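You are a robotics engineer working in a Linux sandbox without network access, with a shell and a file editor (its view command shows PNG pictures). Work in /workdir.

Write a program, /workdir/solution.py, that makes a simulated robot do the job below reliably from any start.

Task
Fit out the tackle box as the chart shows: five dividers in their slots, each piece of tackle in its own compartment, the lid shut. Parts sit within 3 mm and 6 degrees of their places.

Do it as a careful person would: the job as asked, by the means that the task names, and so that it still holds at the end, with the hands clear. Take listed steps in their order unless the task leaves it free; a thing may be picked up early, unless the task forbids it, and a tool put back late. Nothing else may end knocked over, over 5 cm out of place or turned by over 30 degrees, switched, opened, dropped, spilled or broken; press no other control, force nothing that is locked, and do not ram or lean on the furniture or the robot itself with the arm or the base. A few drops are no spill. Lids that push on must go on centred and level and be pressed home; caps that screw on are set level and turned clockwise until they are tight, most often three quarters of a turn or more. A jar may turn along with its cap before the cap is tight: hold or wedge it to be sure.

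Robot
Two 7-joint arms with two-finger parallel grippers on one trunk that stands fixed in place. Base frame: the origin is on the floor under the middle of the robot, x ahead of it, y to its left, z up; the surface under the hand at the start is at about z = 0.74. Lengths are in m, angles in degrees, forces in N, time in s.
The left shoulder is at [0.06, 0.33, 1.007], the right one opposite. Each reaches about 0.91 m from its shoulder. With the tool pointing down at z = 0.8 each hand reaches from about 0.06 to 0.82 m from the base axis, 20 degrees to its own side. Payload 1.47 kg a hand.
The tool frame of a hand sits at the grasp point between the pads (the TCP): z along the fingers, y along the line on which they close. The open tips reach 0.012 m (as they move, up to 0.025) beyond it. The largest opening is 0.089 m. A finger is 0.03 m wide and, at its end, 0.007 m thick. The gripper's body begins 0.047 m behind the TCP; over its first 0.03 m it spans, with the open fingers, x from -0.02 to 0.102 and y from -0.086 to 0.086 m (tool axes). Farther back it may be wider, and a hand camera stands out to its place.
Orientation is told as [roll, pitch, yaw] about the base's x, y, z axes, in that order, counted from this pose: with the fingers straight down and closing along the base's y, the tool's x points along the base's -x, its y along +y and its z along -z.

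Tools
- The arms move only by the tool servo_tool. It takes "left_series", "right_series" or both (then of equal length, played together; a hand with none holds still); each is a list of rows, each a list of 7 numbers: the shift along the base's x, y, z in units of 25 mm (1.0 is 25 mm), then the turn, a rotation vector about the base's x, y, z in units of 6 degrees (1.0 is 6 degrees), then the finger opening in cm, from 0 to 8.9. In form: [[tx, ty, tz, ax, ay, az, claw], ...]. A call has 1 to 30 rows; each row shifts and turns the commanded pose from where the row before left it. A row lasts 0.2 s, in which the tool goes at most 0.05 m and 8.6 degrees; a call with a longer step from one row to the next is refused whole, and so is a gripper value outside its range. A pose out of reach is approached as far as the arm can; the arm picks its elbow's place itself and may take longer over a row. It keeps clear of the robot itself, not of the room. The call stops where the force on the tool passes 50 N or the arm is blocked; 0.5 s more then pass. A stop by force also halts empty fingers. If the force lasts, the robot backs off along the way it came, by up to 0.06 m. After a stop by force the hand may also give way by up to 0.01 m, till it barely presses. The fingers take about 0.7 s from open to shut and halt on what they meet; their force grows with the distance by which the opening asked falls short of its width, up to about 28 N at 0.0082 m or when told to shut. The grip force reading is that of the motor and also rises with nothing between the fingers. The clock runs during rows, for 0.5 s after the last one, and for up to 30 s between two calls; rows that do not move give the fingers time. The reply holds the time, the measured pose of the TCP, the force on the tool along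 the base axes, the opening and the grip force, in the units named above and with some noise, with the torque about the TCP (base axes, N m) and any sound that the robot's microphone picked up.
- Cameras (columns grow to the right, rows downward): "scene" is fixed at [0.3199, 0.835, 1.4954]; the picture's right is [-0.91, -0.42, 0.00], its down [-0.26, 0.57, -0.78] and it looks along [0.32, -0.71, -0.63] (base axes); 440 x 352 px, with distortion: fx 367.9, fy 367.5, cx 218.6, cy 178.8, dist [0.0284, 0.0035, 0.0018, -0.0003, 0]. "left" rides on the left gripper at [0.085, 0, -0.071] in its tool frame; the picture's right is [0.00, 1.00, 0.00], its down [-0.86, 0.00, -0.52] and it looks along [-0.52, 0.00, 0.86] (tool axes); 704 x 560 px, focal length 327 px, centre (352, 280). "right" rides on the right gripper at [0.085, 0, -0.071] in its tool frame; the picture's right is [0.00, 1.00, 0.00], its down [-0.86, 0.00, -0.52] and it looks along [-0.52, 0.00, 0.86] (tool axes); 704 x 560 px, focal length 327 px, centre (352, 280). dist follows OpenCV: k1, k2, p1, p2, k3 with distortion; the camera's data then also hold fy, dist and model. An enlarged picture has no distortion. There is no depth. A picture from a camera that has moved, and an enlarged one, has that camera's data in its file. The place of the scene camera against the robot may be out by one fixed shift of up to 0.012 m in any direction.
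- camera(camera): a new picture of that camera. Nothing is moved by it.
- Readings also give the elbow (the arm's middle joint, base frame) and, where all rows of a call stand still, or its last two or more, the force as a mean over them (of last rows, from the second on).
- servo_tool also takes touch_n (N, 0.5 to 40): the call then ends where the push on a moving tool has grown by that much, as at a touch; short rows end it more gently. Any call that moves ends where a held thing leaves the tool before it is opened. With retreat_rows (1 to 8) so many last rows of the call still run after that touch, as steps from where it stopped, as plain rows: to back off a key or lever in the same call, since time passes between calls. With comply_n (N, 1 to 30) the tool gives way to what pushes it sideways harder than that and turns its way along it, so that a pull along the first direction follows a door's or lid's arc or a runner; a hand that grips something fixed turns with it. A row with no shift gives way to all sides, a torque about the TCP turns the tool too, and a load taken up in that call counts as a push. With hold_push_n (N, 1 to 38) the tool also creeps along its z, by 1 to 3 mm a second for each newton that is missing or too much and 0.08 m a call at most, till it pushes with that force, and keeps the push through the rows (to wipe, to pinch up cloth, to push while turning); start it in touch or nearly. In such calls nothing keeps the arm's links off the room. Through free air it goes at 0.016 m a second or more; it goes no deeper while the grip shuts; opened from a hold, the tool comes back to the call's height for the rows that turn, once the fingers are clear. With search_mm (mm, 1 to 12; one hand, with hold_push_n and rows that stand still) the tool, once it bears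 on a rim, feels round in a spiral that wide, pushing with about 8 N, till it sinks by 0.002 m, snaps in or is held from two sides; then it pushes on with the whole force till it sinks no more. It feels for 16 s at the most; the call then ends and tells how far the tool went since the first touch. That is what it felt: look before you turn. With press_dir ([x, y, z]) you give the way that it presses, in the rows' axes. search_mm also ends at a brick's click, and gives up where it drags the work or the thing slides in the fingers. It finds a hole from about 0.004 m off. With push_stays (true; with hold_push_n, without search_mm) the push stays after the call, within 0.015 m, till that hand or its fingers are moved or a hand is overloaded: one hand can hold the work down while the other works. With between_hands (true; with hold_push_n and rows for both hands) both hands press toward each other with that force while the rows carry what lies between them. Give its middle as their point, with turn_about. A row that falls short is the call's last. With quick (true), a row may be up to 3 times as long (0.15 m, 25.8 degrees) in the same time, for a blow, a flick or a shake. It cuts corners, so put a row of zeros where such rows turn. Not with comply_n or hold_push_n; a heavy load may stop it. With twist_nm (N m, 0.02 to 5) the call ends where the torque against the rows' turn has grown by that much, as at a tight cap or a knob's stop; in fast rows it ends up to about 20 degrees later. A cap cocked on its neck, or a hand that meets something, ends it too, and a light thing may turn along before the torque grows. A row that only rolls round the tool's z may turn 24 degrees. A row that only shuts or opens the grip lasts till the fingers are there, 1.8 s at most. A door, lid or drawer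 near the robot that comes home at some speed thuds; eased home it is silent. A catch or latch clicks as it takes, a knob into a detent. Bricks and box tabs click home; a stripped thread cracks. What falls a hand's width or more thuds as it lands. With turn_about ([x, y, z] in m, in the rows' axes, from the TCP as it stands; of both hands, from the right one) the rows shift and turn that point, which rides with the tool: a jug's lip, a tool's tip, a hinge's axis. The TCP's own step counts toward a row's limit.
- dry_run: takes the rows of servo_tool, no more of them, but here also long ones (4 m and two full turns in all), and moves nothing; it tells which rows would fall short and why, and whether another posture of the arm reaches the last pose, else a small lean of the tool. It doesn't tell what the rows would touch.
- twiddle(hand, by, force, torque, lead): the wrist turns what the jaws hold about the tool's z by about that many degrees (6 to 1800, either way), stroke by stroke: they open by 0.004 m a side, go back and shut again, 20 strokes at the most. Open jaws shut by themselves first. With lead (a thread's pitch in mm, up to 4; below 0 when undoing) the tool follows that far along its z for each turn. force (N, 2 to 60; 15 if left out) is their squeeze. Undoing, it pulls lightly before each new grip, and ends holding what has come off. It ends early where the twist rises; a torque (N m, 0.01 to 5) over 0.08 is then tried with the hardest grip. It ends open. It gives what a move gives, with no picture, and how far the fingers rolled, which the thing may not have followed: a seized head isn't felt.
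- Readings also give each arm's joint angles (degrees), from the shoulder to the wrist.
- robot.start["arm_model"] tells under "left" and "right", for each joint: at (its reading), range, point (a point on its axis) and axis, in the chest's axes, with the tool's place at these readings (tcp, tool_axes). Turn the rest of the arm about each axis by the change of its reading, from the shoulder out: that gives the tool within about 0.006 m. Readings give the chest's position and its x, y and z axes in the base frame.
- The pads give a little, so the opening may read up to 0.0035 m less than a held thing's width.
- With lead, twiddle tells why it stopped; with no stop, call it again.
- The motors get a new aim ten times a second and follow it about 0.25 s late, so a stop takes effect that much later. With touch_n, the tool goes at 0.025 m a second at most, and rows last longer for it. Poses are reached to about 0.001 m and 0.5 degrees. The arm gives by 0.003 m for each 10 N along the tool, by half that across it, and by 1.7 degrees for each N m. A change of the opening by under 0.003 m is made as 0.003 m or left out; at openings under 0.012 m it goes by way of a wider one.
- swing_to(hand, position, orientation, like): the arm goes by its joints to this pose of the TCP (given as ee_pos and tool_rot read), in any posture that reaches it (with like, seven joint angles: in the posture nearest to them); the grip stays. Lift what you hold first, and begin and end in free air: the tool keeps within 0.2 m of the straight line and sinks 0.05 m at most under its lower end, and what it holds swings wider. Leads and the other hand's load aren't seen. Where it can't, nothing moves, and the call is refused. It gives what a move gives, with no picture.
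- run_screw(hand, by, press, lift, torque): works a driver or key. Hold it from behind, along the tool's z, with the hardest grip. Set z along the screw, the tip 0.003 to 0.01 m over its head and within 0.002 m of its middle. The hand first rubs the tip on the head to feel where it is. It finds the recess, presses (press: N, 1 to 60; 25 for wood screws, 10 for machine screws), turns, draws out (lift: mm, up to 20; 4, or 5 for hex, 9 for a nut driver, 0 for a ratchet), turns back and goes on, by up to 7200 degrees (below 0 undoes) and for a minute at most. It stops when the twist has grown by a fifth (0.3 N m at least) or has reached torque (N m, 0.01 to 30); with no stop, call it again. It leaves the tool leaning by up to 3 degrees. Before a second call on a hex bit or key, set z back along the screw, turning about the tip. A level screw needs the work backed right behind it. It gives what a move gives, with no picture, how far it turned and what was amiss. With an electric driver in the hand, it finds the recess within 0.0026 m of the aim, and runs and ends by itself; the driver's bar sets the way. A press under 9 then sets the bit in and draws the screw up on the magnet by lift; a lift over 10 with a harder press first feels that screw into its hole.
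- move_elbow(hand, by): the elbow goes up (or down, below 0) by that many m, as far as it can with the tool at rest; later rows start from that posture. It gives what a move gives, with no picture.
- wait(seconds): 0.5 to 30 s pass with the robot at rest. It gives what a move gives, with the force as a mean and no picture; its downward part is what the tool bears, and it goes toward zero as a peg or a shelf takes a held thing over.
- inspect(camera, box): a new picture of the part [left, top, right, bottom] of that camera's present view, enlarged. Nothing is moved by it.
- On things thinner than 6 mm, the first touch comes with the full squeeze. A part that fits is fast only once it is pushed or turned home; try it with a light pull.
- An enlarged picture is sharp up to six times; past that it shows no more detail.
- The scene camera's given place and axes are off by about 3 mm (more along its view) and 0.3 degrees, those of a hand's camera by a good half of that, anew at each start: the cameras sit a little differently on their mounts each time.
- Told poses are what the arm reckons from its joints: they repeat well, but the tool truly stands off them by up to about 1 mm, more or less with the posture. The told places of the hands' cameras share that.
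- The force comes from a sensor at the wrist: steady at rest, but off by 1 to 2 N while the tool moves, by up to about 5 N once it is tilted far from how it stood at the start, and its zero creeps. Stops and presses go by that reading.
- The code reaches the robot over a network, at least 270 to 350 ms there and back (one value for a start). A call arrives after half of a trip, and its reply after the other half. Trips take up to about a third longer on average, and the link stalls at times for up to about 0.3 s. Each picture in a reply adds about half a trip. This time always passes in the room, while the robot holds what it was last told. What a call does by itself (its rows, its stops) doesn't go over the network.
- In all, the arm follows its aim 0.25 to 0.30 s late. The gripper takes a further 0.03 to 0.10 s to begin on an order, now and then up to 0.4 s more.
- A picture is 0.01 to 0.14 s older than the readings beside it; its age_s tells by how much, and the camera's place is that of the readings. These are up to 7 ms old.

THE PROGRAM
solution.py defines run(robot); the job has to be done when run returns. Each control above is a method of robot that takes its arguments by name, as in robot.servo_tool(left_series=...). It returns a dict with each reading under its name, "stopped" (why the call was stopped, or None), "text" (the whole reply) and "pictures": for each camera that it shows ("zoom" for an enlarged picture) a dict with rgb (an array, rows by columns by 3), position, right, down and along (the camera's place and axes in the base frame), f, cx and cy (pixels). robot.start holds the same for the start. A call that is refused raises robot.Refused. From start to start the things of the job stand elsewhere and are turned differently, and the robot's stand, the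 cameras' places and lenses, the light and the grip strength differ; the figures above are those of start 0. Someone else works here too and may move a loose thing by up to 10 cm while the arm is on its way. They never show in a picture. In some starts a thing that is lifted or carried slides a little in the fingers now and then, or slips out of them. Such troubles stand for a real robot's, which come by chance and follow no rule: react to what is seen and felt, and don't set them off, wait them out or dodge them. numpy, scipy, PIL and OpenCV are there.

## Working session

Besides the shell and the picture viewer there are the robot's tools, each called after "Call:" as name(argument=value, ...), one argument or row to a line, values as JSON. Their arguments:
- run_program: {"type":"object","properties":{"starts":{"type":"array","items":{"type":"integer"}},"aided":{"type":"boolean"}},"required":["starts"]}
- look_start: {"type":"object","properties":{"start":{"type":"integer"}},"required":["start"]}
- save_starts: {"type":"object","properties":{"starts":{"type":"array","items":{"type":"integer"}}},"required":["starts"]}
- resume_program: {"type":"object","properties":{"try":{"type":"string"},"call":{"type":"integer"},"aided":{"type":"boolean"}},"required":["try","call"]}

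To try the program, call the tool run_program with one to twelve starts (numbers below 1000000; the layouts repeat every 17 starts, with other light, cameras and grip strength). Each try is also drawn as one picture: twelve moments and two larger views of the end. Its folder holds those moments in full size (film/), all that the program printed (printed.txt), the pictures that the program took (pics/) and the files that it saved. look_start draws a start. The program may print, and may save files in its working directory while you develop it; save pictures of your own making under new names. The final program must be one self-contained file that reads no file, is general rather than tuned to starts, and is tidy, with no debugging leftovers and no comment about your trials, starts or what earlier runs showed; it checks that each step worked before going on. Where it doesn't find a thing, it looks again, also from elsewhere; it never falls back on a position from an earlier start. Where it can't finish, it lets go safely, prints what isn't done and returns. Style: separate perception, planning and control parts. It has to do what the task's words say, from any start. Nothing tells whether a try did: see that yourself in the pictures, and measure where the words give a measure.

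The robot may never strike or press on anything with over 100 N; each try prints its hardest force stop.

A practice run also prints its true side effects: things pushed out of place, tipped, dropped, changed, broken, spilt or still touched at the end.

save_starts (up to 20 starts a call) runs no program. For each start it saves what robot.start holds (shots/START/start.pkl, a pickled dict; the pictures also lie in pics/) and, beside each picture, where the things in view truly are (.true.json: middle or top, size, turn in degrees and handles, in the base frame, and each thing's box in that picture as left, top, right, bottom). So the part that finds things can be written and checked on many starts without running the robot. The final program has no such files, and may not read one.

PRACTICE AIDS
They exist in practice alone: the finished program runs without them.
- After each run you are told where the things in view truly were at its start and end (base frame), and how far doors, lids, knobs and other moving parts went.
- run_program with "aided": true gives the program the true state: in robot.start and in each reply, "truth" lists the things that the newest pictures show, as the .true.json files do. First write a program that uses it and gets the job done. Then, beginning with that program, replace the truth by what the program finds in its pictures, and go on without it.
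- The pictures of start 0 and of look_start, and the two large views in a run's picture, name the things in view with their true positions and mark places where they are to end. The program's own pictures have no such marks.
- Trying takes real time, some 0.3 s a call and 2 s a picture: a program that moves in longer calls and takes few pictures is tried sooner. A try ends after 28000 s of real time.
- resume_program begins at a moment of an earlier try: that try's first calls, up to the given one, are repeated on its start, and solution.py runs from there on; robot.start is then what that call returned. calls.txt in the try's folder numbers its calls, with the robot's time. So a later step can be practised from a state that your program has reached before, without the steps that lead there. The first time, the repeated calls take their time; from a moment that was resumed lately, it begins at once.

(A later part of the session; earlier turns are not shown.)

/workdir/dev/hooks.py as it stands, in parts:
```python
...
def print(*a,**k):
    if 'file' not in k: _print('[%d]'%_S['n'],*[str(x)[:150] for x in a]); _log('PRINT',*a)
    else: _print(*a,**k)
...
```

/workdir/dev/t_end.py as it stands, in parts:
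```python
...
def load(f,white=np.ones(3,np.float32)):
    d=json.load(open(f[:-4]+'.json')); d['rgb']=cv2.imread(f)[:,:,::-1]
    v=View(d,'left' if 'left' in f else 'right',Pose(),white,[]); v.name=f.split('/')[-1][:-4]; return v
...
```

```bash
cd /workdir; sed -n '778,948p' solution.py; sed -n '1007,1029p' solution.py
```

```text
def fit_thing(views, kind, guess, slack, blocks=(), reaches=(0.012, 0.004), axes=None):
    """The sighting near a guess whose outline fits the views.

    slack tells how far off the guess may be, in mm along and degrees about the axes (its own if none are given).
    """
    axes = guess.R if axes is None else axes

    def pose(v):
        return guess.turned(axes @ v[3:]).shifted(axes @ v[:3] / 1000)

    def misfit(v):
        off = np.concatenate([outline_distance(view, kind, pose(v), pixels) for view, pixels in zip(views, borders)])
        return np.concatenate([soft * np.arcsinh(off / soft), 2 * v / slack])

    values, views = np.zeros(6), [view for view in views if view.faces(guess.p, kind.half.max())]
    for reach in reaches:
        borders, soft = [border(view, kind, pose(values), reach, blocks) for view in views], 125 * reach
        if sum(map(len, borders)) < 12:
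            return Sighting(kind, guess)
        values = least_squares(lambda v: misfit(v - 100), values + 100, method="lm", diff_step=1e-4, xtol=1e-5,
                               ftol=1e-3, max_nfev=150).x - 100
    return Sighting(kind, pose(values), match(views, kind, pose(values), blocks), tuple(views))


LYING_SLACK = np.array([20, 20, 0.05, 0.1, 0.1, 20])


def slack_of(kind, views):
    """How far off a guess at a thing that lies about may be; one view alone tells little about its height."""
    slack = {"long": [20, 20, 4, 3, 10, 30], "round": [20, 20, 4, 12, 12, 5], "plate": [20, 20, 4, 10, 10, 30],
             "board": [50, 50, 0.1, 0.1, 0.1, 30]}[kind.form]
    return np.array(slack, float) * (1 if len(views) > 1 else np.array([1, 1, 0.1, 0.3, 0.3, 1]))


def postures(kind, middle, yaw):
    """The ways in which a thing may lie whose colour shows round a middle, stretched along a yaw."""
    if kind.form == "long":
        return [level_pose(*middle, yaw + flip) @ Pose(np.array([-kind.mark, 0, 0])) for flip in (0, 180)]
    if kind.form == "round":
        tilts = [(way, 30 if kind is SPOOL else 90) for way in range(0, 360, 60)]
        tilts += [(way, 90) for way in range(0, 180, 45) if kind is SPOOL]
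        return [Pose(middle)] + [Pose(middle, spin(way) @ turn([0, tilt, 0])) for way, tilt in tilts]
    return [level_pose(*middle, yaw), *(Pose(middle, spin(yaw + way) @ turn([90, 0, 0])) for way in (0, 90))]


def colour_patches(view, kind, blocks=()):
    """The middle, on the level at which things lie, and the yaw of each patch of the kind's colour and size."""
    own = cv2.morphologyEx(view.own_colour(kind).astype(np.uint8), cv2.MORPH_OPEN, np.ones((2, 2)))
    _, labels, stats, middles = cv2.connectedComponentsWithStats(cv2.morphologyEx(own, cv2.MORPH_CLOSE, disc(1)))
    level, found = BOARD_Z + 0.004, []
    for index in np.flatnonzero(stats[1:, cv2.CC_STAT_AREA] > 20) + 1:
        middle = view.on_level(middles[index], level)
        depth = view.depth(middle)
        share = stats[index, cv2.CC_STAT_AREA] * (depth / view.focal) ** 2 / (4 * np.prod(np.sort(kind.half)[1:]))
        least = 0.025 if kind.form == "long" else 0.2 * kind.coloured
        if (least < share < 2 and (WORK_AREA[0] < middle[:2]).all() and (middle[:2] < WORK_AREA[1]).all()
                and not view.hidden(middles[index][None], depth, blocks)[0]):
            points = view.on_level(np.argwhere(labels == index)[:, ::-1], level)
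            found.append((points.mean(0), heading(np.linalg.eigh(np.cov(points[:, :2].T))[1][:, 1]), share))
    return [patch[:2] for patch in sorted(found, key=lambda patch: abs(np.log(patch[2] / 0.7)))[:6]]


def label_votes(views, tub):
    """How much more the end of the tub toward its z looks like the one with the white label than the other does.

    A label is white from every side, unlike a base that mirrors a lamp.
    """
    votes = {-1: [], 1: []}
    for view, end in product(views, votes):
        spots = tub.apply(grid(*[np.linspace(-0.006, 0.006, 5)] * 2, [end * TUB.half[2]]))
        facing = end * tub.R[:, 2] @ unit(view.camera.p - spots[12])
        if facing > 0.15 and not view.hidden(view.project(spots), view.depth(spots)).all():
            votes[end].append(facing * (view.sample(view.sat < 0.18, spots).mean() - 0.3))
    return min(votes[1], default=0.0) - min(votes[-1], default=0.0)


def eye_votes(views, kind, pose):
    """How much more the end of a lure toward its x looks like the one with the eye than the other does."""
    votes, (place, across, colour) = 0.0, kind.eye
    for view, end in product(views, (-1, 1)):
        spots = grid(end * place + np.linspace(-0.006, 0.006, 13), np.linspace(-across, across, 11), [0.0])
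        spots = pose.apply(spots) + 0.005 * unit(view.camera.p - pose.p)
        ring = view.colour(*colour) & (view.val > 0.85 * np.median(view.sample(view.val, spots)))
        votes += end * view.sample(ring, spots).mean()
    return votes


def right_way_round(views, thing):
    """The sighting, turned end for end if its marks call for that where its outline doesn't tell."""
    if thing.kind is TUB and label_votes(views, thing.pose) < 0:
        return replace(thing, pose=thing.pose @ Pose(R=turn([180, 0, 0])))
    if thing.kind.eye and eye_votes(views, thing.kind, thing.pose) < -0.02:
        return replace(thing, pose=thing.pose @ Pose(R=spin(180)))
    return thing


def search_thing(views, kind, blocks=()):
    """The sightings, best first, that fit the patches of the kind's colour in the views."""
    sightings = []
    for view in views[::-1]:
        for middle, yaw in colour_patches(view, kind, blocks):
            if any(sighting.match > 0.75 and drawn(view, kind, sighting.pose)[tuple(view.pixel(middle)[::-1])]
                   for sighting in sightings):
                continue
            guesses = postures(kind, middle, yaw)[:1 if kind.form == "round" else None]
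            rough = [fit_thing([view], kind, guess, slack_of(kind, [view]), blocks, (0.012,)) for guess in guesses]
            fits = [fit_thing(views, kind, one.pose, slack_of(kind, views), blocks, (0.02, 0.008, 0.004))
                    for one in rough if one.match > 0.35]
            if fits and kind.form == "round" and fits[0].match > 0.5:
                tilted = [fit_thing(views, kind, guess, slack_of(kind, views), blocks, (0.006, 0.004))
                          for guess in postures(kind, fits[0].pose.p, yaw)[1:]]
                fits += [replace(one, match=one.match - 0.01) for one in tilted]
            sightings += [one for one in fits if kind is not FLOAT or one.pose.local(middle)[0] < kind.mark / 3]
    return sorted((right_way_round(views, sighting) for sighting in sightings), key=lambda sighting: -sighting.match)


def sight_again(views, thing, others, blocks):
    """The best sighting in the views of a thing that is expected at a pose among other things, or None.

    A thing that was just set down most likely lies as it was left.
    """
    kind = thing.kind
    near = [fit_thing(views, kind, thing.pose, slack_of(kind, views), blocks)]
    if kind is DIVIDER:
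        near.append(fit_thing(views, kind, flattened(kind, thing.pose), LYING_SLACK, blocks, (0.012, 0.004), np.eye(3)))
    near = max(near, key=lambda one: one.match)
    trust = 0.15 if thing.match == 0 and kind is not DIVIDER and near.pose.apart(thing.pose)[0] < 0.008 else 0.02
    found = [one for one in search_thing(views, kind, blocks)
             if one.pose.apart(thing.pose)[0] < 0.2 and not any(is_part_of(one, other) for other in others)]
    if kind is DIVIDER and near.match > 0.68:  # Others of its kind may stand near by.
        found = [one for one in found if one.pose.apart(near.pose)[0] < 0.02]
    best = max([near, *found], key=lambda one: one.match + trust * (one is near))
    if best.match + trust * (best is near) < 0.52:
        return None
    return right_way_round(views, best)


def flattened(kind, pose):
    """The pose turned the shortest way to one in which the thing can lie or stand on level ground."""
    if kind.form == "long":
        return level_pose(*pose.p, pose.yaw) @ Pose(R=turn([0, kind.pitch, 0]))
    axes = pose.R.T[2 if kind.form == "round" else 0:]
    return pose.turned(swing(max([*axes, *-axes], key=lambda axis: axis[2]), UP))


def settle(views, thing, levels, blocks):
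    """The sighting refined by knowing that a thing lies on one of the levels, and flat unless it looks otherwise."""
    kind, pose = thing.kind, thing.pose
    flat = flattened(kind, pose)
    if kind.form == "long":
        pose = level_pose(*pose.p, pose.yaw) @ Pose(R=turn([0, np.degrees(np.arcsin(-pose.R[2, 0])), 0]))
    tilt = flat.apart(pose)[1]
    if tilt < 35 and (kind is DIVIDER or len(levels) == 1):
        lying = max((fit_thing(views, kind, kind.resting(flat, level), LYING_SLACK, blocks, (0.007, 0.004), np.eye(3))
                     for level in levels), key=lambda one: one.match)
        if lying.match > thing.match - 0.04:
            return lying
    if tilt < (30 if kind is SINKER else 12 if kind.form == "round" else 4):
        pose = flat
    lowest = pose.apply(kind.points)[:, 2].min()
    level = min(levels, key=lambda z: abs(z + 0.001 - lowest))
    lying, gap = fit_lying(views, kind, kind.resting(pose, level), blocks), abs(level + 0.001 - lowest)
    return lying if gap < 0.0045 or (gap < 0.01 and lying.match > thing.match - 0.08) else thing


def settle_spool(views, spool, rests, blocks):
    """The sighting of the spool in the best of the rests, as its outline tells little of its tilt; else None."""
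    lying = max((fit_lying(views, SPOOL, rest, blocks) for rest in rests),
                key=lambda one: one.match - np.arccos(min(abs(one.pose.R[:, 2] @ spool.pose.R[:, 2]), 1)) / 5)
    return lying if lying.match > spool.match - 0.06 else None

def sight_in_place(views, thing, blocks):
    """The sighting of a thing if the views show it about where it was seen before, else None."""
    kind = thing.kind
    now = fit_thing(views, kind, thing.pose, slack_of(kind, views[:1]), blocks, (0.007, 0.004))
    shift, angle = now.pose.apart(thing.pose)
    shows = now.match > (0.2 if kind is DIVIDER else min(0.45, 0.7 * thing.match))
    return now if shows and shift < 0.007 and (angle < 12 or kind.form == "round") else None


def sight_held(views, kind, expected, axes, blocks):
    """The sighting of a thing between fingers that close along the y of the axes, along which it can't slide.

    Tackle is partly hidden or shaded there; it counts as having slid only where the views leave no doubt, and never
    as having slid upward.
    """
    seen = fit_thing(views, kind, expected, np.array([8, 0.7, 8, 1.5, 10, 1.5]), blocks, (0.012, 0.005, 0.0025), axes)
    unmoved = Sighting(kind, expected, match(views, kind, expected, blocks))
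    shift, angle = seen.pose.apart(expected)
    plain = (seen.match > unmoved.match + 0.1 and seen.pose.p[2] < expected.p[2] + 0.002
             and (kind.form == "round" or shift > 0.0065 or angle > 8))
    return seen if seen.match > 0.5 and (plain or kind is DIVIDER) else unmoved
```

```bash
cd /workdir; cat runs/057_start442/printed.txt | cut -c1-200; grep -n -i "minnow" runs/057_start442/log.txt | cut -c1-170 | head -30; echo; cat runs/056_start425/printed.txt | cut -c1-200 | head -20; grep -n -i "minnow" runs/056_start425/log.txt | cut -c1-170| head -30; du -sh runs; df -h . | tail -1
```

```text
[98] Setback: the divider can't be put down as it sits in the fingers.
[103] set down divider 490,20,756
[129] Setback: the divider can't be put down as it sits in the fingers.
[133] set down divider 491,19,756
[257] Setback: the fingers missed the pencil.
[306] drag pencil True 1 674,-60,836 y-5 l0 5s
[359] drag crank True 1 631,86,836 y86 l0 6s
[408] drag popper True 1 625,2,836 y85 l0 5s
[424] drag popper True 1 626,3,836 y-95 l0 5s
rss 426
END min 2,1,2 y-2 t134 | pen -1,1,1 y-1 t0 | cra 2,0,1 y-1 t0 | pop 0,2,1 y0 t0 | sin -0,1,0 t0 | bea 1,-0,1 t0 | flo -0,-1,0 y-1 t19 | lea -1,0,1 t0 lid []
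[589] The tackle box is fitted out and shut.
calls 589 t 1066.6 real 665
71:[213 399s] inspect True minnow m0.82 err -0,-1,-1 yaw 0 tilt 0/134  [210, 213]
73:[218 413s] choose minnow 5s right 467,-264,767 y-89 l0 open 31/12.6 -> 681,24,772 y-94 l7 drop 2 shift 0
80:[242 446s] inspect True minnow m0.77 err -0,-1,-1 yaw -1 tilt 0/134 OFF 2,0 y-1 [237, 241]

[18] drag float True 1 572,14,838 y87 l0 7s
[35] drag float True 1 572,14,838 y-93 l0 6s
True
[10 1097s] inspect True float m0.74 err -1,1,-2 yaw 3 tilt 7/18 OFF 2,7 y-6 [5, 9]
[10 1097s] choose float 2s None
[18 1118s] PRINT drag float True 1 572,14,838 y87 l0 7s
[27 1131s] inspect True float m0.78 err 0,0,-1 yaw 0 tilt 7/19 OFF 2,5 y-5 [21, 26]
[27 1131s] choose float 2s None
[35 1151s] PRINT drag float True 1 572,14,838 y-93 l0 6s
[43 1159s] inspect True float m0.79 err -1,0,-1 yaw -0 tilt 7/19 OFF -0,6 y-1 [38, 42]
[44 1159s] choose float 2s right 575,60,771 y-94 l0 open 15/8.3 -> 575,54,771 y-93 l0 drop 0 shift 0
[46 1167s] confirm True m0.81 err -1,-0,-1 yaw -0 tilt 7/19
[51 1178s] picked gap 0.0104
[55 1179s] in_hand True err 0,-0,-1 yaw -1 tilt 7/20 moved 0.0mm 0.0deg gap 0.0104
[56 1184s] let go 574,54,771 y-93 l0 drop -0 F [0.1, 0.1, -0.3]
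[66 1196s] inspect True float m0.75 err -1,-0,-1 yaw 0 tilt 7/19 OFF -1,-0 y1 [61, 65]


END min 1,-0,2 y-2 t134 | pen 0,0,1 y-1 t0 | cra -1,1,1 y1 t0 | pop -0,2,1 y-1 t0 | sin -0,1,0 t0 | bea -1,0,1 t0 | flo -0,0,0 y1 t19 | lea 124,-99,9 t0 lid [125.0]
[72] Not done: the leader spool; the lid.
26G	runs
/dev/vda        252G   28G   54G  35% /
```

```bash
cd /workdir; sed -n '1553,1834p' solution.py
```

```text
@dataclass(frozen=True, eq=False)
class Load:
    """A thing between the fingers: its pose in the tool frame and the opening that it leaves them."""
    kind: Kind
    pose: Pose
    width: float

    @property
    def opening(self):
        """An opening that just frees it."""
        return self.width + (0.008 if self.kind is DIVIDER else 0.0022)

    def slid(self, pose, width):
        """The load at another pose between the fingers, which keep it in their middle."""
        return Load(self.kind, pose.shifted([0, self.pose.p[1] - pose.p[1], 0]), width)

    def points(self, tool):
        return (tool @ self.pose).apply(self.kind.rough_skin)


@dataclass(frozen=True, eq=False)
class Grasp:
    """A tool pose round a thing, the load that it makes, and the opening to come with."""
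    tool: Pose
    load: Load
    opening: float

    @property
    def way_in(self):
        return most_downward(self.tool.R[:, 1])


@dataclass(frozen=True, eq=False)
class Rest:
    """A pose in which a thing may be left, from which heights it may be let go, and how far along x it may be off."""
    pose: Pose
    cost: float
    drops: tuple
    leeway: float = 0.0


@dataclass(frozen=True, eq=False)
class Release:
    """Where to let go of a thing for a rest; it is then above that rest by the drop and beside it by the shift."""
    rest: Rest
    tool: Pose
    drop: float
    shift: np.ndarray


COST_LIMIT = 52.0
BOX_REACH = 0.672  # From a shoulder to the middle of a box whose back lane and lid the hand can still get at.
GENTLE_DROP, SNUG_DROP = 0.012, 0.0095
TURNING_HOLDS = (Hold(0.0055), Hold(0.0055, 0.009, 0, 1), Hold(0.0055, -0.009, 0, 1))
PLAYS = ((0.0045, 9), (0.007, 5), (0.012, 2), (0.018, 0))  # By how much open fingers clear a thing, and its cost.
PAD = grid(np.linspace(-PAD_HALF, PAD_HALF, 61), [0.0], np.linspace(-0.012, 0, 13))


def most_downward(closing):
    return unit(closing * closing[2] - UP)


def closing_lines(thing):
    """The directions along which the fingers may close on a thing, each with the pose to go by and the holds."""
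    kind, pose = thing.kind, thing.pose
    if kind.form == "plate":
        by_edges = tuple(Hold(0.0013, place, 0, 2) for place in (-0.01, 0.01, 0.0))
        lines = [(pose.R[:, 1], kind.holds)] if abs(pose.R[2, 1]) < 0.8 else []
        lines += [(line, by_edges) for line in pose.R.T[::2] if abs(line[2]) < 0.55 and abs(pose.R[2, 1]) > 0.3]
        return [(sign * line, pose, holds) for line, holds in lines for sign in (-1, 1)]
    axis = pose.R[:, 0 if kind.form == "long" else 2]
    upright = abs(axis[2]) > 0.7
    level = unit(cross(axis, [0, 1, 0] if upright else UP))
    lines = [turn(axis * angle) @ level for angle in range(0, 360, 15 if upright else 10)]
    if kind.form == "long":
        return [(line, pose, kind.holds) for line in lines if abs(line[2]) < 0.55]
    stands = axis[2] > 0.7 or (upright and kind is SPOOL)

    def rolled(line):
        return Pose(pose.p, np.column_stack([cross(line, axis), line, axis]))

    by_ends = [(sign * axis, rolled(level), (Hold(0.004, 0, 0, 3),)) for sign in (-1, 1) if abs(axis[2]) < 0.4]
    return by_ends + [(line, rolled(line), kind.holds if stands else TURNING_HOLDS)
                      for line in lines if abs(line[2]) < 0.55]


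def tips_at(pose, axes, hold):
    """The tool's axes at the middle between the finger tips, placed for a hold on a thing."""
    line, pad = axes[:, 1], PAD @ axes.T
    along, down = min(pose.R.T, key=lambda axis: abs(axis[2]) + 5 * abs(axis @ line)), most_downward(line)
    if hold.side:
        corner = PAD_HALF * axes[:, 0] * -np.sign(hold.side * along @ axes[:, 0])
        return Pose(pose.p + hold.place * along - corner + hold.bite / (axes[:, 2] @ down) * axes[:, 2], axes)
    depth = pad @ down
    chord = (pad @ along)[depth > depth.max() - 0.003]
    middle = (chord.max() + chord.min()) / 2
    return Pose(pose.p + (hold.place - middle) * along + (hold.bite - depth.max()) * down, axes)


def grasp_at(kind, pose, tips, hold, obstacles):
    """The cost of the best grasp with the finger tips about as given, and that grasp; None where there's no room."""
    skin, down = tips.local(pose.apply(kind.skin)), most_downward(tips.R[:, 1])
    between = skin[(np.abs(skin[:, 0]) <= PAD_HALF) & (skin[:, 2] <= 0), 1]
    if len(between) < 4:
        return None
    width, thin = np.ptp(between), kind is DIVIDER and hold not in kind.holds
    asides = (0,) if hold.side or thin else (0, -0.004, 0.004, -0.008, 0.008)
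    shorts = (0, 0.0015, 0.003)[:2 if hold.side else 3] if hold.bite > 0.005 and kind is not SINKER else (0,)
    near, margin = nearby(obstacles, tips.p, 0.07), 0.0001 if thin else 0.0012

    def has_room(tool, play):
        return all(is_clear(finger_points(tool.shifted(-back * down), width + 1.15 * play), near,
                            margin / 2 if 0 < play < 0.005 else margin) for back in (0, 0.015))

    options = []
    for aside, short in product(asides, shorts):
        cost = abs(aside) * 300 + short * 1500
        tool = tips.shifted(tips.R @ [aside, 0, -tip_reach(width)] - short * down)
        if all(cost < option[0] for option in options) and has_room(tool, 0.0):
            plays = takewhile(lambda way: has_room(tool, way[0]), PLAYS)
            options += [(cost + extra, play, tool) for play, extra in plays]
    if not options:
        return None
    cost, play, tool = min(options, key=lambda option: option[0])
    room = min(clearance(body_points(tool.shifted(-back * down), gap), obstacles, 0.015)
               for back, gap in ((0, width + play), (0.065, max(width + play, 0.05))))
    grasp = Grasp(tool, Load(kind, tool.inverse() @ pose, width), width + play)
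    return (cost + 300 * (0.015 - room), grasp) if room > 0.005 else None


def release_at(reach, load, rest, obstacles, give=0.0):
    """The cost of letting go as near to a rest as the hand has room for, and that release; None where it has none.

    The fingers' margin is less by the give.
    """
    lowest = rest.pose @ load.pose.inverse()
    if reach.strain(lowest.raised(0.04)) == np.inf:
        return None
    near, options = nearby(obstacles, lowest.p, 0.06), []
    margins = ((load.width, 0.0004),) if load.kind in SNUG else ((load.width, 0.001), (load.opening, 0.0005))

    def fits(tool):
        return (all(is_clear(finger_points(tool.raised(up), gap), near, margin - give)
                    for up, (gap, margin) in product((0, 0.008, 0.016), margins))
                and is_clear(body_points(tool, load.opening), obstacles, 0.004))

    for slide in (0, 0.0015, -0.0015, 0.003, -0.003, 0.0038, 0.005, -0.005, 0.007):
        shift, cost = slide * unit(rest.pose.R[:, 0] * [1, 1, 0] + 1e-9), (slide / 0.002) ** 2
        if abs(slide) > rest.leeway or any(cost >= option[0] for option in options):
            continue
        if fits(lowest.shifted(shift).raised(rest.drops[1])):
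            drop = next(drop for drop in (*np.arange(*rest.drops, 0.0015), rest.drops[1])
                        if fits(lowest.shifted(shift).raised(drop)))
            options.append((cost + (drop / 0.004) ** 2, Release(rest, lowest.shifted(shift).raised(drop), drop, shift)))
    if not options:
        return None
    cost, release = min(options, key=lambda option: option[0])
    room = clearance(body_points(release.tool, load.opening), obstacles, 0.01)
    cost += reach.strain(release.tool.raised(0.03)) + 300 * (0.01 - room)
    return (cost, release) if cost < np.inf else None


def in_order(options, work_out, patience=25):
    """Yields (cost, result), cheap ones first; work_out gives an option's further cost and its result, or None."""
    ready = []
    for number, (cost, *option) in enumerate(sorted(options, key=lambda option: option[0])):
        while ready and (ready[0][0] <= cost or len(ready) >= patience):
            yield heapq.heappop(ready)[::2]
        worked = work_out(*option) if cost < COST_LIMIT else None
        if worked:
            heapq.heappush(ready, (cost + worked[0], number, worked[1]))
    yield from (entry[::2] for entry in sorted(ready))


def plan_releases(reach, load, rests, obstacles):
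    """The ways, best first, to leave a load in one of the rests; those that are a tight fit come last."""
    options = [(rest.cost + lean_cost(rest.pose.R[2] @ load.pose.R[2]), rest) for rest in rests]
    for give in (0.0, 0.0005):
        yield from in_order(options, partial(release_at, reach, load, obstacles=obstacles, give=give))


def approaches(reach, thing):
    """The ways to come at a thing: each one's cost, the thing's pose to go by, the finger tips' pose and the hold."""
    pitches = (0, -8, 8, -16, 16, -24, 24, -34, 34, -45, 45, -52, 52)
    for (line, pose, holds), pitch in product(closing_lines(thing), pitches):
        along = turn(line * pitch) @ most_downward(line)
        for hold in holds:
            tips = tips_at(pose, np.column_stack([cross(line, along), line, along]), hold)
            cost = reach.strain(tips.shifted(0.03 * UP - 0.025 * along)) + lean_cost(along[2]) + 18 * line[2] ** 2
            if cost < COST_LIMIT:
                yield cost + hold.cost, pose, tips, hold


def plan_grasps(reach, thing, obstacles):
    """The easy grasps of a thing by each of its holds, best first, wherever it is to go."""
    ways = sorted(approaches(reach, thing), key=lambda way: way[0])
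    options = [way for hold in {way[3] for way in ways} for way in islice((one for one in ways if one[3] == hold), 8)]
    return in_order(options, lambda *approach: grasp_at(thing.kind, *approach, obstacles))


def plan_transfers(reach, thing, rests, obstacles):
    """The pairs of a grasp and a release, best first, that bring a thing to one of the rests."""
    near, options = nearby(obstacles, thing.pose.p, 0.3), []
    ups, rest_costs = np.reshape([rest.pose.R[2] for rest in rests], (-1, 3)), [rest.cost for rest in rests]
    for cost, pose, tips, hold in approaches(reach, thing):
        costs = cost + lean_cost(ups @ pose.R.T @ tips.R[:, 2]) + rest_costs
        options += [(costs[index], (pose, tips, hold), rests[index]) for index in np.flatnonzero(costs < COST_LIMIT)]

    @lru_cache(maxsize=None)
    def grasp_for(approach):
        return grasp_at(thing.kind, *approach, near)

    def work_out(approach, rest):
        grasp = grasp_for(approach)
        release = grasp and release_at(reach, grasp[1].load, rest, obstacles)
        return release and (grasp[0] + release[0], (grasp[1], release[1]))

    return in_order(options, work_out)


def compartment_rests(box, cell, kind, rough=False):
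    """The ways to lie in a compartment as the chart shows it; if rough, any way up and let go from the rim's height."""
    if kind.form == "long":
        turns = [(0.15 * abs(roll) + (pitch / 4) ** 2,
                  spin(90 * cell.head) @ turn([0, kind.pitch + pitch, 0]) @ turn([roll, 0, 0]))
                 for roll, pitch in product((0, -7, 7, -18, 18) if rough else (0, -7, 7), (0, -7, 7))]
    else:
        sides = (0, 180) if kind is SPOOL else range(0, 360, 90) if rough else (0,)
        turns = [(3 * (roll != pitch), spin(yaw) @ turn([roll, pitch, 0]) @ turn([0, side, 0]))
                 for yaw, side in product(range(0, 360, 90), sides)
                 for roll, pitch in ((0, 0), (7, 0), (-7, 0), (0, 7), (0, -7))]
    leeway = cell.half[1] - kind.half[0] - 0.0015 if kind.form == "long" else 0.0
    drops = (SNUG_DROP if kind in SNUG else 0.0, 0.034 if rough else GENTLE_DROP)
    return [Rest(kind.resting(box @ Pose(cell.middle, axes), FLOOR_Z + 0.0005), cost, drops, leeway)
            for cost, axes in turns]


def slot_rests(box, lane, slot):
    return [Rest(divider_seat(box, lane, slot) @ Pose(R=turn([over, 0, 0]) @ spin(yaw)), 0.0, (0.0, GENTLE_DROP))
            for over, yaw in product((0, 180), (0, 180))]


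def table_turns(scene, kind, start, righting):
    """The costs and the orientations, in the box's axes, of the ways in which a thing may be set on the table.

    One move turns a thing over by a quarter at most. When righting, it has to end upright or more so than it starts;
    a squat thing that is left on the edge of its base drops onto that base.
    """
    if kind.form == "long":
        head = 90 * scene.chart.compartments[kind].head
        return [(abs(yaw) / 20 + (pitch / 6) ** 2 + abs(roll) / 6,
                 spin(head + yaw) @ turn([0, kind.pitch + pitch, 0]) @ turn([roll, 0, 0]))
                for yaw, pitch, roll in product((0, -45, 45, -90, 90, 180), (0, -12, 12), (0, -12, 12))]
    sides = [*range(0, 360, 90), *((-28, -14, 14, 28) if righting and kind in (TUB, SINKER) else ())]
    tilts = [turn([0, side, 0]) @ spin(90 * (kind is DIVIDER)) for side in sides]
    upright = abs if kind in (SPOOL, DIVIDER) else float
    return [(abs(wrap(yaw, 180)) / (45 if abs(tilt[2, 2]) < 0.5 else 180)
             + min(2, 4 * np.sqrt(1 - upright(tilt[2, 2]))) * (1 if abs(tilt[2, 2]) < 0.5 else 3), spin(yaw) @ tilt)
            for tilt, yaw in product(tilts, range(0, 360, 30))
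            if not righting or upright(tilt[2, 2]) > min(upright(start.R[2, 2]) + 0.5, 0.85)]


def table_rests(scene, kind, start, apart_from=None, righting=False):
    """Rests on bare parts of the table, preferably in front of the box, where both hands can get at a thing."""
    obstacles, ideal = scene.obstacles(apart_from)[1:], scene.box.apply([-BOX_HALF[0] - 0.045, 0, -BOX_HEIGHT])
    spots = np.pad(grid(*(np.arange(low, high, 0.01) for low, high in WORK_AREA.T)), ((0, 0), (0, 1)))
    spots = spots[scene.room(spots) > 0.03] + TABLE_Z * UP
    costs = (np.linalg.norm(spots - ideal, axis=1) + 0.4 * np.linalg.norm(spots - start.p, axis=1)
             - 2 * np.minimum(scene.room(spots), 0.055))
    chosen = []
    for spot in spots[np.argsort(costs)]:
        if (len(chosen) < 4 and all(np.linalg.norm(spot - other) > 0.07 for other in chosen)
                and is_clear(spot + UP * np.array([[0.005], [0.06], [0.12]]), obstacles, 0.04)):
            chosen.append(spot)
    rests = [Rest(kind.resting(Pose(spot, scene.box.R @ axes), TABLE_Z), cost + 1.5 * number,
                  (0.0, 0.0 if kind is DIVIDER and abs(axes[2, 1]) < 0.5 else 0.006))
             for (number, spot), (cost, axes) in product(enumerate(chosen), table_turns(scene, kind, start, righting))]
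    return [rest for rest in rests for points in [rest.pose.apply(kind.rough_skin)]
            if scene.room(points).min() > 0.015 and is_clear(points, obstacles, 0.02)]
```

```bash
cd /workdir; python3 - <<'EOF'
import glob,json,collections
D=collections.defaultdict(dict)
for f in glob.glob('shots/*/pics/*.true.json'):
    s=int(f.split('/')[1]); d=json.load(open(f))
    T=d if isinstance(d,list) else d.get('things',d)
    for t in T:
        if any(k in t['name'] for k in('minnow','pencil','crank','popper','float')): D[s][t['name'][-8:]]=t.get('tilt')
for s in sorted(D): print(s,s%17,D[s])
EOF
```

```text
0 0 {'now lure': 134, 'cil lure': 0, 'ank lure': 0, 'per lure': 0, 'te float': 19}
1 1 {'now lure': 0, 'cil lure': 0, 'ank lure': 0, 'per lure': 0, 'te float': 33}
2 2 {'now lure': 0, 'cil lure': 0, 'ank lure': 0, 'per lure': 0, 'te float': 19}
3 3 {'now lure': 0, 'cil lure': 0, 'ank lure': 0, 'per lure': 0, 'te float': 19}
4 4 {'now lure': 0, 'cil lure': 0, 'ank lure': 0, 'per lure': 0, 'te float': 19}
5 5 {'now lure': 0, 'cil lure': 0, 'ank lure': 0, 'per lure': 14, 'te float': 9}
6 6 {'now lure': 0, 'cil lure': 0, 'ank lure': 0, 'per lure': 0, 'te float': 19}
7 7 {'now lure': 0, 'cil lure': 0, 'ank lure': 0, 'per lure': 0, 'te float': 19}
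8 8 {'now lure': 0, 'cil lure': 0, 'ank lure': 0, 'per lure': 0, 'te float': 19}
9 9 {'now lure': 0, 'cil lure': 0, 'ank lure': 0, 'per lure': 0, 'te float': 21}
10 10 {'now lure': 0, 'cil lure': 0, 'ank lure': 0, 'per lure': 0, 'te float': 19}
11 11 {'now lure': 0, 'cil lure': 0, 'ank lure': 0, 'per lure': 0, 'te float': 19}
12 12 {'now lure': 0, 'cil lure': 0, 'ank lure': 0, 'per lure': 0, 'te float': 11}
13 13 {'now lure': 0, 'cil lure': 0, 'ank lure': 0, 'per lure': 0, 'te float': 19}
14 14 {'now lure': 0, 'cil lure': 0, 'ank lure': 0, 'per lure': 0, 'te float': 19}
15 15 {'now lure': 0, 'cil lure': 0, 'ank lure': 0, 'per lure': 0, 'te float': 19}
16 16 {'now lure': 0, 'cil lure': 0, 'ank lure': 0, 'per lure': 2, 'te float': 19}
200 13 {'now lure': 0, 'cil lure': 0, 'ank lure': 0, 'per lure': 0, 'te float': 19}
201 14 {'now lure': 0, 'cil lure': 0, 'ank lure': 0, 'per lure': 0, 'te float': 19}
202 15 {'now lure': 0, 'cil lure': 0, 'ank lure': 0, 'per lure': 0, 'te float': 19}
203 16 {'now lure': 0, 'cil lure': 0, 'ank lure': 0, 'per lure': 2, 'te float': 19}
204 0 {'now lure': 134, 'cil lure': 0, 'ank lure': 0, 'per lure': 0, 'te float': 19}
205 1 {'now lure': 0, 'cil lure': 0, 'ank lure': 0, 'per lure': 0, 'te float': 33}
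206 2 {'now lure': 0, 'cil lure': 0, 'ank lure': 0, 'per lure': 0, 'te float': 19}
207 3 {'now lure': 0, 'cil lure': 0, 'ank lure': 0, 'per lure': 0, 'te float': 19}
208 4 {'now lure': 0, 'cil lure': 0, 'ank lure': 0, 'per lure': 0, 'te float': 19}
209 5 {'now lure': 0, 'cil lure': 0, 'ank lure': 0, 'per lure': 14, 'te float': 9}
210 6 {'now lure': 0, 'cil lure': 0, 'ank lure': 0, 'per lure': 0, 'te float': 19}
211 7 {'now lure': 0, 'cil lure': 0, 'ank lure': 0, 'per lure': 0, 'te float': 19}
212 8 {'now lure': 0, 'cil lure': 0, 'ank lure': 0, 'per lure': 0, 'te float': 19}
213 9 {'now lure': 0, 'cil lure': 0, 'ank lure': 0, 'per lure': 0, 'te float': 21}
214 10 {'now lure': 0, 'cil lure': 0, 'ank lure': 0, 'per lure': 0, 'te float': 19}
215 11 {'now lure': 0, 'cil lure': 0, 'ank lure': 0, 'per lure': 0, 'te float': 19}
216 12 {'now lure': 0, 'cil lure': 0, 'ank lure': 0, 'per lure': 0, 'te float': 11}
217 13 {'now lure': 0, 'cil lure': 0, 'ank lure': 0, 'per lure': 0, 'te float': 19}
218 14 {'now lure': 0, 'cil lure': 0, 'ank lure': 0, 'per lure': 0, 'te float': 19}
219 15 {'now lure': 0, 'cil lure': 0, 'ank lure': 0, 'per lure': 0, 'te float': 19}
220 16 {'now lure': 0, 'cil lure': 0, 'ank lure': 0, 'per lure': 2, 'te float': 19}
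221 0 {'now lure': 134, 'cil lure': 0, 'ank lure': 0, 'per lure': 0, 'te float': 19}
222 1 {'now lure': 0, 'cil lure': 0, 'ank lure': 0, 'per lure': 0, 'te float': 33}
223 2 {'now lure': 0, 'cil lure': 0, 'ank lure': 0, 'per lure': 0, 'te float': 19}
224 3 {'now lure': 0, 'cil lure': 0, 'ank lure': 0, 'per lure': 0, 'te float': 19}
225 4 {'now lure': 0, 'cil lure': 0, 'ank lure': 0, 'per lure': 0, 'te float': 19}
226 5 {'now lure': 0, 'cil lure': 0, 'ank lure': 0, 'per lure': 14, 'te float': 9}
227 6 {'now lure': 0, 'cil lure': 0, 'ank lure': 0, 'per lure': 0, 'te float': 19}
228 7 {'now lure': 0, 'cil lure': 0, 'ank lure': 0, 'per lure': 0, 'te float': 19}
229 8 {'now lure': 0, 'cil lure': 0, 'ank lure': 0, 'per lure': 0, 'te float': 19}
230 9 {'now lure': 0, 'cil lure': 0, 'ank lure': 0, 'per lure': 0, 'te float': 21}
231 10 {'now lure': 0, 'cil lure': 0, 'ank lure': 0, 'per lure': 0, 'te float': 19}
232 11 {'now lure': 0, 'cil lure': 0, 'ank lure': 0, 'per lure': 0, 'te float': 19}
233 12 {'now lure': 0, 'cil lure': 0, 'ank lure': 0, 'per lure': 0, 'te float': 11}
234 13 {'now lure': 0, 'cil lure': 0, 'ank lure': 0, 'per lure': 0, 'te float': 19}
235 14 {'now lure': 0, 'cil lure': 0, 'ank lure': 0, 'per lure': 0, 'te float': 19}
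236 15 {'now lure': 0, 'cil lure': 0, 'ank lure': 0, 'per lure': 0, 'te float': 19}
237 16 {'now lure': 0, 'cil lure': 0, 'ank lure': 0, 'per lure': 2, 'te float': 19}
238 0 {'now lure': 134, 'cil lure': 0, 'ank lure': 0, 'per lure': 0, 'te float': 19}
239 1 {'now lure': 0, 'cil lure': 0, 'ank lure': 0, 'per lure': 0, 'te float': 33}
240 2 {'now lure': 0, 'cil lure': 0, 'ank lure': 0, 'per lure': 0, 'te float': 19}
241 3 {'now lure': 0, 'cil lure': 0, 'ank lure': 0, 'per lure': 0, 'te float': 19}
242 4 {'now lure': 0, 'cil lure': 0, 'ank lure': 0, 'per lure': 0, 'te float': 19}
243 5 {'now lure': 0, 'cil lure': 0, 'ank lure': 0, 'per lure': 14, 'te float': 9}
244 6 {'now lure': 0, 'cil lure': 0, 'ank lure': 0, 'per lure': 0, 'te float': 19}
245 7 {'now lure': 0, 'cil lure': 0, 'ank lure': 0, 'per lure': 0, 'te float': 19}
246 8 {'now lure': 0, 'cil lure': 0, 'ank lure': 0, 'per lure': 0, 'te float': 19}
247 9 {'now lure': 0, 'cil lure': 0, 'ank lure': 0, 'per lure': 0, 'te float': 21}
248 10 {'now lure': 0, 'cil lure': 0, 'ank lure': 0, 'per lure': 0, 'te float': 19}
249 11 {'now lure': 0, 'cil lure': 0, 'ank lure': 0, 'per lure': 0, 'te float': 19}
250 12 {'now lure': 0, 'cil lure': 0, 'ank lure': 0, 'per lure': 0, 'te float': 11}
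251 13 {'now lure': 0, 'cil lure': 0, 'ank lure': 0, 'per lure': 0, 'te float': 19}
252 14 {'now lure': 0, 'cil lure': 0, 'ank lure': 0, 'per lure': 0, 'te float': 19}
253 15 {'now lure': 0, 'cil lure': 0, 'ank lure': 0, 'per lure': 0, 'te float': 19}
254 16 {'now lure': 0, 'cil lure': 0, 'ank lure': 0, 'per lure': 2, 'te float': 19}
255 0 {'now lure': 134, 'cil lure': 0, 'ank lure': 0, 'per lure': 0, 'te float': 19}
256 1 {'now lure': 0, 'cil lure': 0, 'ank lure': 0, 'per lure': 0, 'te float': 33}
257 2 {'now lure': 0, 'cil lure': 0, 'ank lure': 0, 'per lure': 0, 'te float': 19}
258 3 {'now lure': 0, 'cil lure': 0, 'ank lure': 0, 'per lure': 0, 'te float': 19}
259 4 {'now lure': 0, 'cil lure': 0, 'ank lure': 0, 'per lure': 0, 'te float': 19}
260 5 {'now lure': 0, 'cil lure': 0, 'ank lure': 0, 'per lure': 14, 'te float': 9}
261 6 {'now lure': 0, 'cil lure': 0, 'ank lure': 0, 'per lure': 0, 'te float': 19}
262 7 {'now lure': 0, 'cil lure': 0, 'ank lure': 0, 'per lure': 0, 'te float': 19}
263 8 {'now lure': 0, 'cil lure': 0, 'ank lure': 0, 'per lure': 0, 'te float': 19}
264 9 {'now lure': 0, 'cil lure': 0, 'ank lure': 0, 'per lure': 0, 'te float': 21}
265 10 {'now lure': 0, 'cil lure': 0, 'ank lure': 0, 'per lure': 0, 'te float': 19}
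266 11 {'now lure': 0, 'cil lure': 0, 'ank lure': 0, 'per lure': 0, 'te float': 19}
267 12 {'now lure': 0, 'cil lure': 0, 'ank lure': 0, 'per lure': 0, 'te float': 11}
268 13 {'now lure': 0, 'cil lure': 0, 'ank lure': 0, 'per lure': 0, 'te float': 19}
269 14 {'now lure': 0, 'cil lure': 0, 'ank lure': 0, 'per lure': 0, 'te float': 19}
270 15 {'now lure': 0, 'cil lure': 0, 'ank lure': 0, 'per lure': 0, 'te float': 19}
271 16 {'now lure': 0, 'cil lure': 0, 'ank lure': 0, 'per lure': 2, 'te float': 19}
272 0 {'now lure': 134, 'cil lure': 0, 'ank lure': 0, 'per lure': 0, 'te float': 19}
273 1 {'now lure': 0, 'cil lure': 0, 'ank lure': 0, 'per lure': 0, 'te float': 33}
274 2 {'now lure': 0, 'cil lure': 0, 'ank lure': 0, 'per lure': 0, 'te float': 19}
275 3 {'now lure': 0, 'cil lure': 0, 'ank lure': 0, 'per lure': 0, 'te float': 19}
276 4 {'now lure': 0, 'cil lure': 0, 'ank lure': 0, 'per lure': 0, 'te float': 19}
277 5 {'now lure': 0, 'cil lure': 0, 'ank lure': 0, 'per lure': 14, 'te float': 9}
278 6 {'now lure': 0, 'cil lure': 0, 'ank lure': 0, 'per lure': 0, 'te float': 19}
279 7 {'now lure': 0, 'cil lure': 0, 'ank lure': 0, 'per lure': 0, 'te float': 19}
280 8 {'now lure': 0, 'cil lure': 0, 'ank lure': 0, 'per lure': 0, 'te float': 19}
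281 9 {'now lure': 0, 'cil lure': 0, 'ank lure': 0, 'per lure': 0, 'te float': 21}
282 10 {'now lure': 0, 'cil lure': 0, 'ank lure': 0, 'per lure': 0, 'te float': 19}
283 11 {'now lure': 0, 'cil lure': 0, 'ank lure': 0, 'per lure': 0, 'te float': 19}
284 12 {'now lure': 0, 'cil lure': 0, 'ank lure': 0, 'per lure': 0, 'te float': 11}
285 13 {'now lure': 0, 'cil lure': 0, 'ank lure': 0, 'per lure': 0, 'te float': 19}
286 14 {'now lure': 0, 'cil lure': 0, 'ank lure': 0, 'per lure': 0, 'te float': 19}
287 15 {'now lure': 0, 'cil lure': 0, 'ank lure': 0, 'per lure': 0, 'te float': 19}
288 16 {'now lure': 0, 'cil lure': 0, 'ank lure': 0, 'per lure': 2, 'te float': 19}
289 0 {'now lure': 134, 'cil lure': 0, 'ank lure': 0, 'per lure': 0, 'te float': 19}
290 1 {'now lure': 0, 'cil lure': 0, 'ank lure': 0, 'per lure': 0, 'te float': 33}
291 2 {'now lure': 0, 'cil lure': 0, 'ank lure': 0, 'per lure': 0, 'te float': 19}
292 3 {'now lure': 0, 'cil lure': 0, 'ank lure': 0, 'per lure': 0, 'te float': 19}
293 4 {'now lure': 0, 'cil lure': 0, 'ank lure': 0, 'per lure': 0, 'te float': 19}
294 5 {'now lure': 0, 'cil lure': 0, 'ank lure': 0, 'per lure': 14, 'te float': 9}
295 6 {'now lure': 0, 'cil lure': 0, 'ank lure': 0, 'per lure': 0, 'te float': 19}
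296 7 {'now lure': 0, 'cil lure': 0, 'ank lure': 0, 'per lure': 0, 'te float': 19}
297 8 {'now lure': 0, 'cil lure': 0, 'ank lure': 0, 'per lure': 0, 'te float': 19}
298 9 {'now lure': 0, 'cil lure': 0, 'ank lure': 0, 'per lure': 0, 'te float': 21}
299 10 {'now lure': 0, 'cil lure': 0, 'ank lure': 0, 'per lure': 0, 'te float': 19}
```

```bash
cd /workdir; ls -d runs/*413*; cat runs/05*_start413/printed.txt | cut -c1-200 | head -50; ls runs/05*_start413/film; sed -n '1372,1476p' solution.py
```

```text
runs/053_start413
Setback: the divider slipped out.
Setback: no way to take the divider was found.
Setback: no way to take the divider was found.
Setback: no way to take the divider was found.
Setback: no way to take the divider was found.
Setback: no way to take the divider was found.
Setback: no way to take the divider was found.
Setback: no way to take the divider was found.
Setback: no way to take the divider was found.
Setback: no way to take the divider was found.
Setback: no way to take the divider was found.
Setback: the divider has moved.
Setback: no way to take the divider was found.
Setback: no way to take the divider was found.
Setback: no way to take the divider was found.
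Setback: no way to take the divider was found.
Setback: no way to take the divider was found.
Setback: no way to take the divider was found.
Setback: no way to take the divider was found.
Setback: no way to take the divider was found.
Setback: no way to take the divider was found.
Setback: no way to take the divider was found.
Setback: the divider has moved.
Setback: no way to take the divider was found.
Setback: no way to take the divider was found.
Setback: no way to take the divider was found.
Setback: no way to take the divider was found.
Setback: no way to take the divider was found.
Setback: no way to take the divider was found.
Setback: no way to take the divider was found.
Setback: no way to take the divider was found.
Setback: no way to take the divider was found.
Setback: no way to take the divider was found.
Setback: no way to take the divider was found.
Setback: no way to take the divider was found.
Setback: no way to take the divider was found.
Setback: no way to take the divider was found.
Setback: no way to take the divider was found.
Setback: no way to take the divider was found.
Setback: no way to take the divider was found.
Setback: no way to take the divider was found.
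Setback: no way to take the divider was found.
Setback: no way to take the divider was found.
Setback: no way to take the divider was found.
Setback: no way to take the divider was found.
Setback: no way to take the divider was found.
Setback: the fingers missed the pencil.
Setback: the crank has moved.
Setback: the float slipped out.
Setback: the float slipped out.
00_0s.png
01_66s.png
02_166s.png
03_263s.png
04_407s.png
05_770s.png
06_950s.png
07_1303s.png
08_1608s.png
09_1984s.png
10_2725s.png
11_2884s.png
class Scene:
    """What is known of the table at present. It is stale once something is found to have been moved."""
    box: Pose = None
    lid: float = LID_OPEN
    chart: Chart = None
    board: Pose = None
    rack: Pose = None
    things: list = field(default_factory=list)
    seated: set = field(default_factory=set)
    bare: dict = field(default_factory=dict)
    stale: bool = False

    def move_box(self, box):
        """Takes a new pose of the box; what lies in it goes along."""
        box = box.at_height(RIM_Z)
        for thing in self.things:
            if self.is_over_box(thing.pose.p):
                thing.pose = box @ self.box.inverse() @ thing.pose
        self.box = box

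    def move_rack(self, rack):
        """Takes a new pose of the rack; what stands in it goes along."""
        for thing in filter(self.is_racked, self.things):
            thing.pose = rack @ self.rack.inverse() @ thing.pose
        self.rack = rack

    def things_of(self, kind):
        return [thing for thing in self.things if thing.kind is kind]

    def is_over_box(self, point, margin=0.0):
        return (np.abs(self.box.local(point)[:2]) < BOX_HALF + margin).all()

    def is_on_box_floor(self, thing):
        return (self.is_over_box(thing.pose.p) and thing.pose.apply(thing.kind.points)[:, 2].min() < FLOOR_Z + 0.002
                and flattened(thing.kind, thing.pose).apart(thing.pose)[1] < 5)

    def is_racked(self, thing):
        return thing.kind is DIVIDER and self.rack is not None and any(
            thing.pose.apart(place)[0] < 0.008 and thing.pose.apart(place)[1] < 1 for place in rack_places(self.rack))

    def is_seated(self, thing):
        return thing.kind is DIVIDER and any(thing.pose.apart(divider_seat(self.box, *slot))[0] < 0.012
                                             for slot in self.seated)

    def is_packed(self, kind):
        return any(thing.match > 0 and lies_in(thing, self.box, self.chart.compartments[kind])
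                   for thing in self.things_of(kind))

    def levels(self, thing):
        """The heights on which a thing may lie where it is."""
        def over(board, kind, margin):
            points = board.local(thing.pose.apply(thing.kind.rough_skin))
            return (np.abs(points[:, :2]) < kind.half[:2] + margin).all(1)

        if self.is_over_box(thing.pose.p):
            return (FLOOR_Z,) if thing.pose.p[2] < RIM_Z - 0.008 else (FLOOR_Z, RIM_Z)
        edge = -0.008 if thing.kind is DIVIDER else 0.005
        if self.rack is None or over(self.rack, RACK, edge).any():
            return TABLE_Z, BOARD_Z, BOARD_Z + RAIL_HEIGHT
        if self.board and over(self.board, BOARD, 0.0).all():
            return (BOARD_Z,)
        return (TABLE_Z, BOARD_Z) if self.board is None or over(self.board, BOARD, edge).any() else (TABLE_Z,)

    def spool_rests(self, point):
        """The poses in which the spool can lie with its middle over a point: flat, or leaning on the board's edge."""
        if self.is_over_box(point):
            return [SPOOL.resting(Pose(point), FLOOR_Z)]
        outward = np.ones(3)
        if self.board:
            local = self.board.local(point) * [1, 1, 0]
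            outward = self.board.R @ (local - np.clip(local, -BOARD.half, BOARD.half))
        gap = np.linalg.norm(outward)
        leaning = spin(heading(outward)) @ turn([0, np.interp(gap, (0, 0.005, 0.018, 0.022), (38, 33, 19, 17)), 0])
        return [SPOOL.resting(Pose(point, axes), level) for axes, level, can_be in (
            (np.eye(3), BOARD_Z, gap < 0.003), (leaning, TABLE_Z, 0 < gap < 0.025), (np.eye(3), TABLE_Z, gap > 0.019))
            if can_be]

    def room(self, points):
        """How far round each of the points the table is bare."""
        cells = ((points[:, :2] - WORK_AREA[0]) / PLAN_CELL).T
        return np.max([np.zeros(len(points))]
                      + [ndimage.map_coordinates(plan, cells, order=0) for plan in self.bare.values()], 0)

    def boards(self):
        return (board_blocks(self.board) if self.board else []) + (rack_blocks(self.rack) if self.rack else [])

    def screens(self, thing=None):
        """What may hide a thing from a camera."""
        if self.box is None:
            return []
        blocks = wall_blocks(self.box) + lid_blocks(self.box, self.lid) + ([self.chart.block] if self.chart else [])
        blocks += [Block(divider_seat(self.box, *slot), DIVIDER.half) for slot in self.seated]
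        if thing is not None:
            blocks += [Block(other.pose, DIVIDER.half) for other in self.things_of(DIVIDER) if other is not thing]
            points = thing.pose.apply(thing.kind.rough_skin)
            blocks += [block for block in nearby(self.boards(), thing.pose.p, 0.04)
                       if block.corners()[:, 2].max() > min(points[:, 2].max(), BOARD_Z + RAIL_HEIGHT - 0.0005)
                       and is_clear(points, [block], -0.002)]
        return blocks

    def obstacles(self, apart_from=None):
        return ([TABLE] + self.screens() + ([floor_block(self.box), *rib_blocks(self.box)] if self.box else [])
                + self.boards() + [thing for thing in self.things if thing is not apart_from])
```

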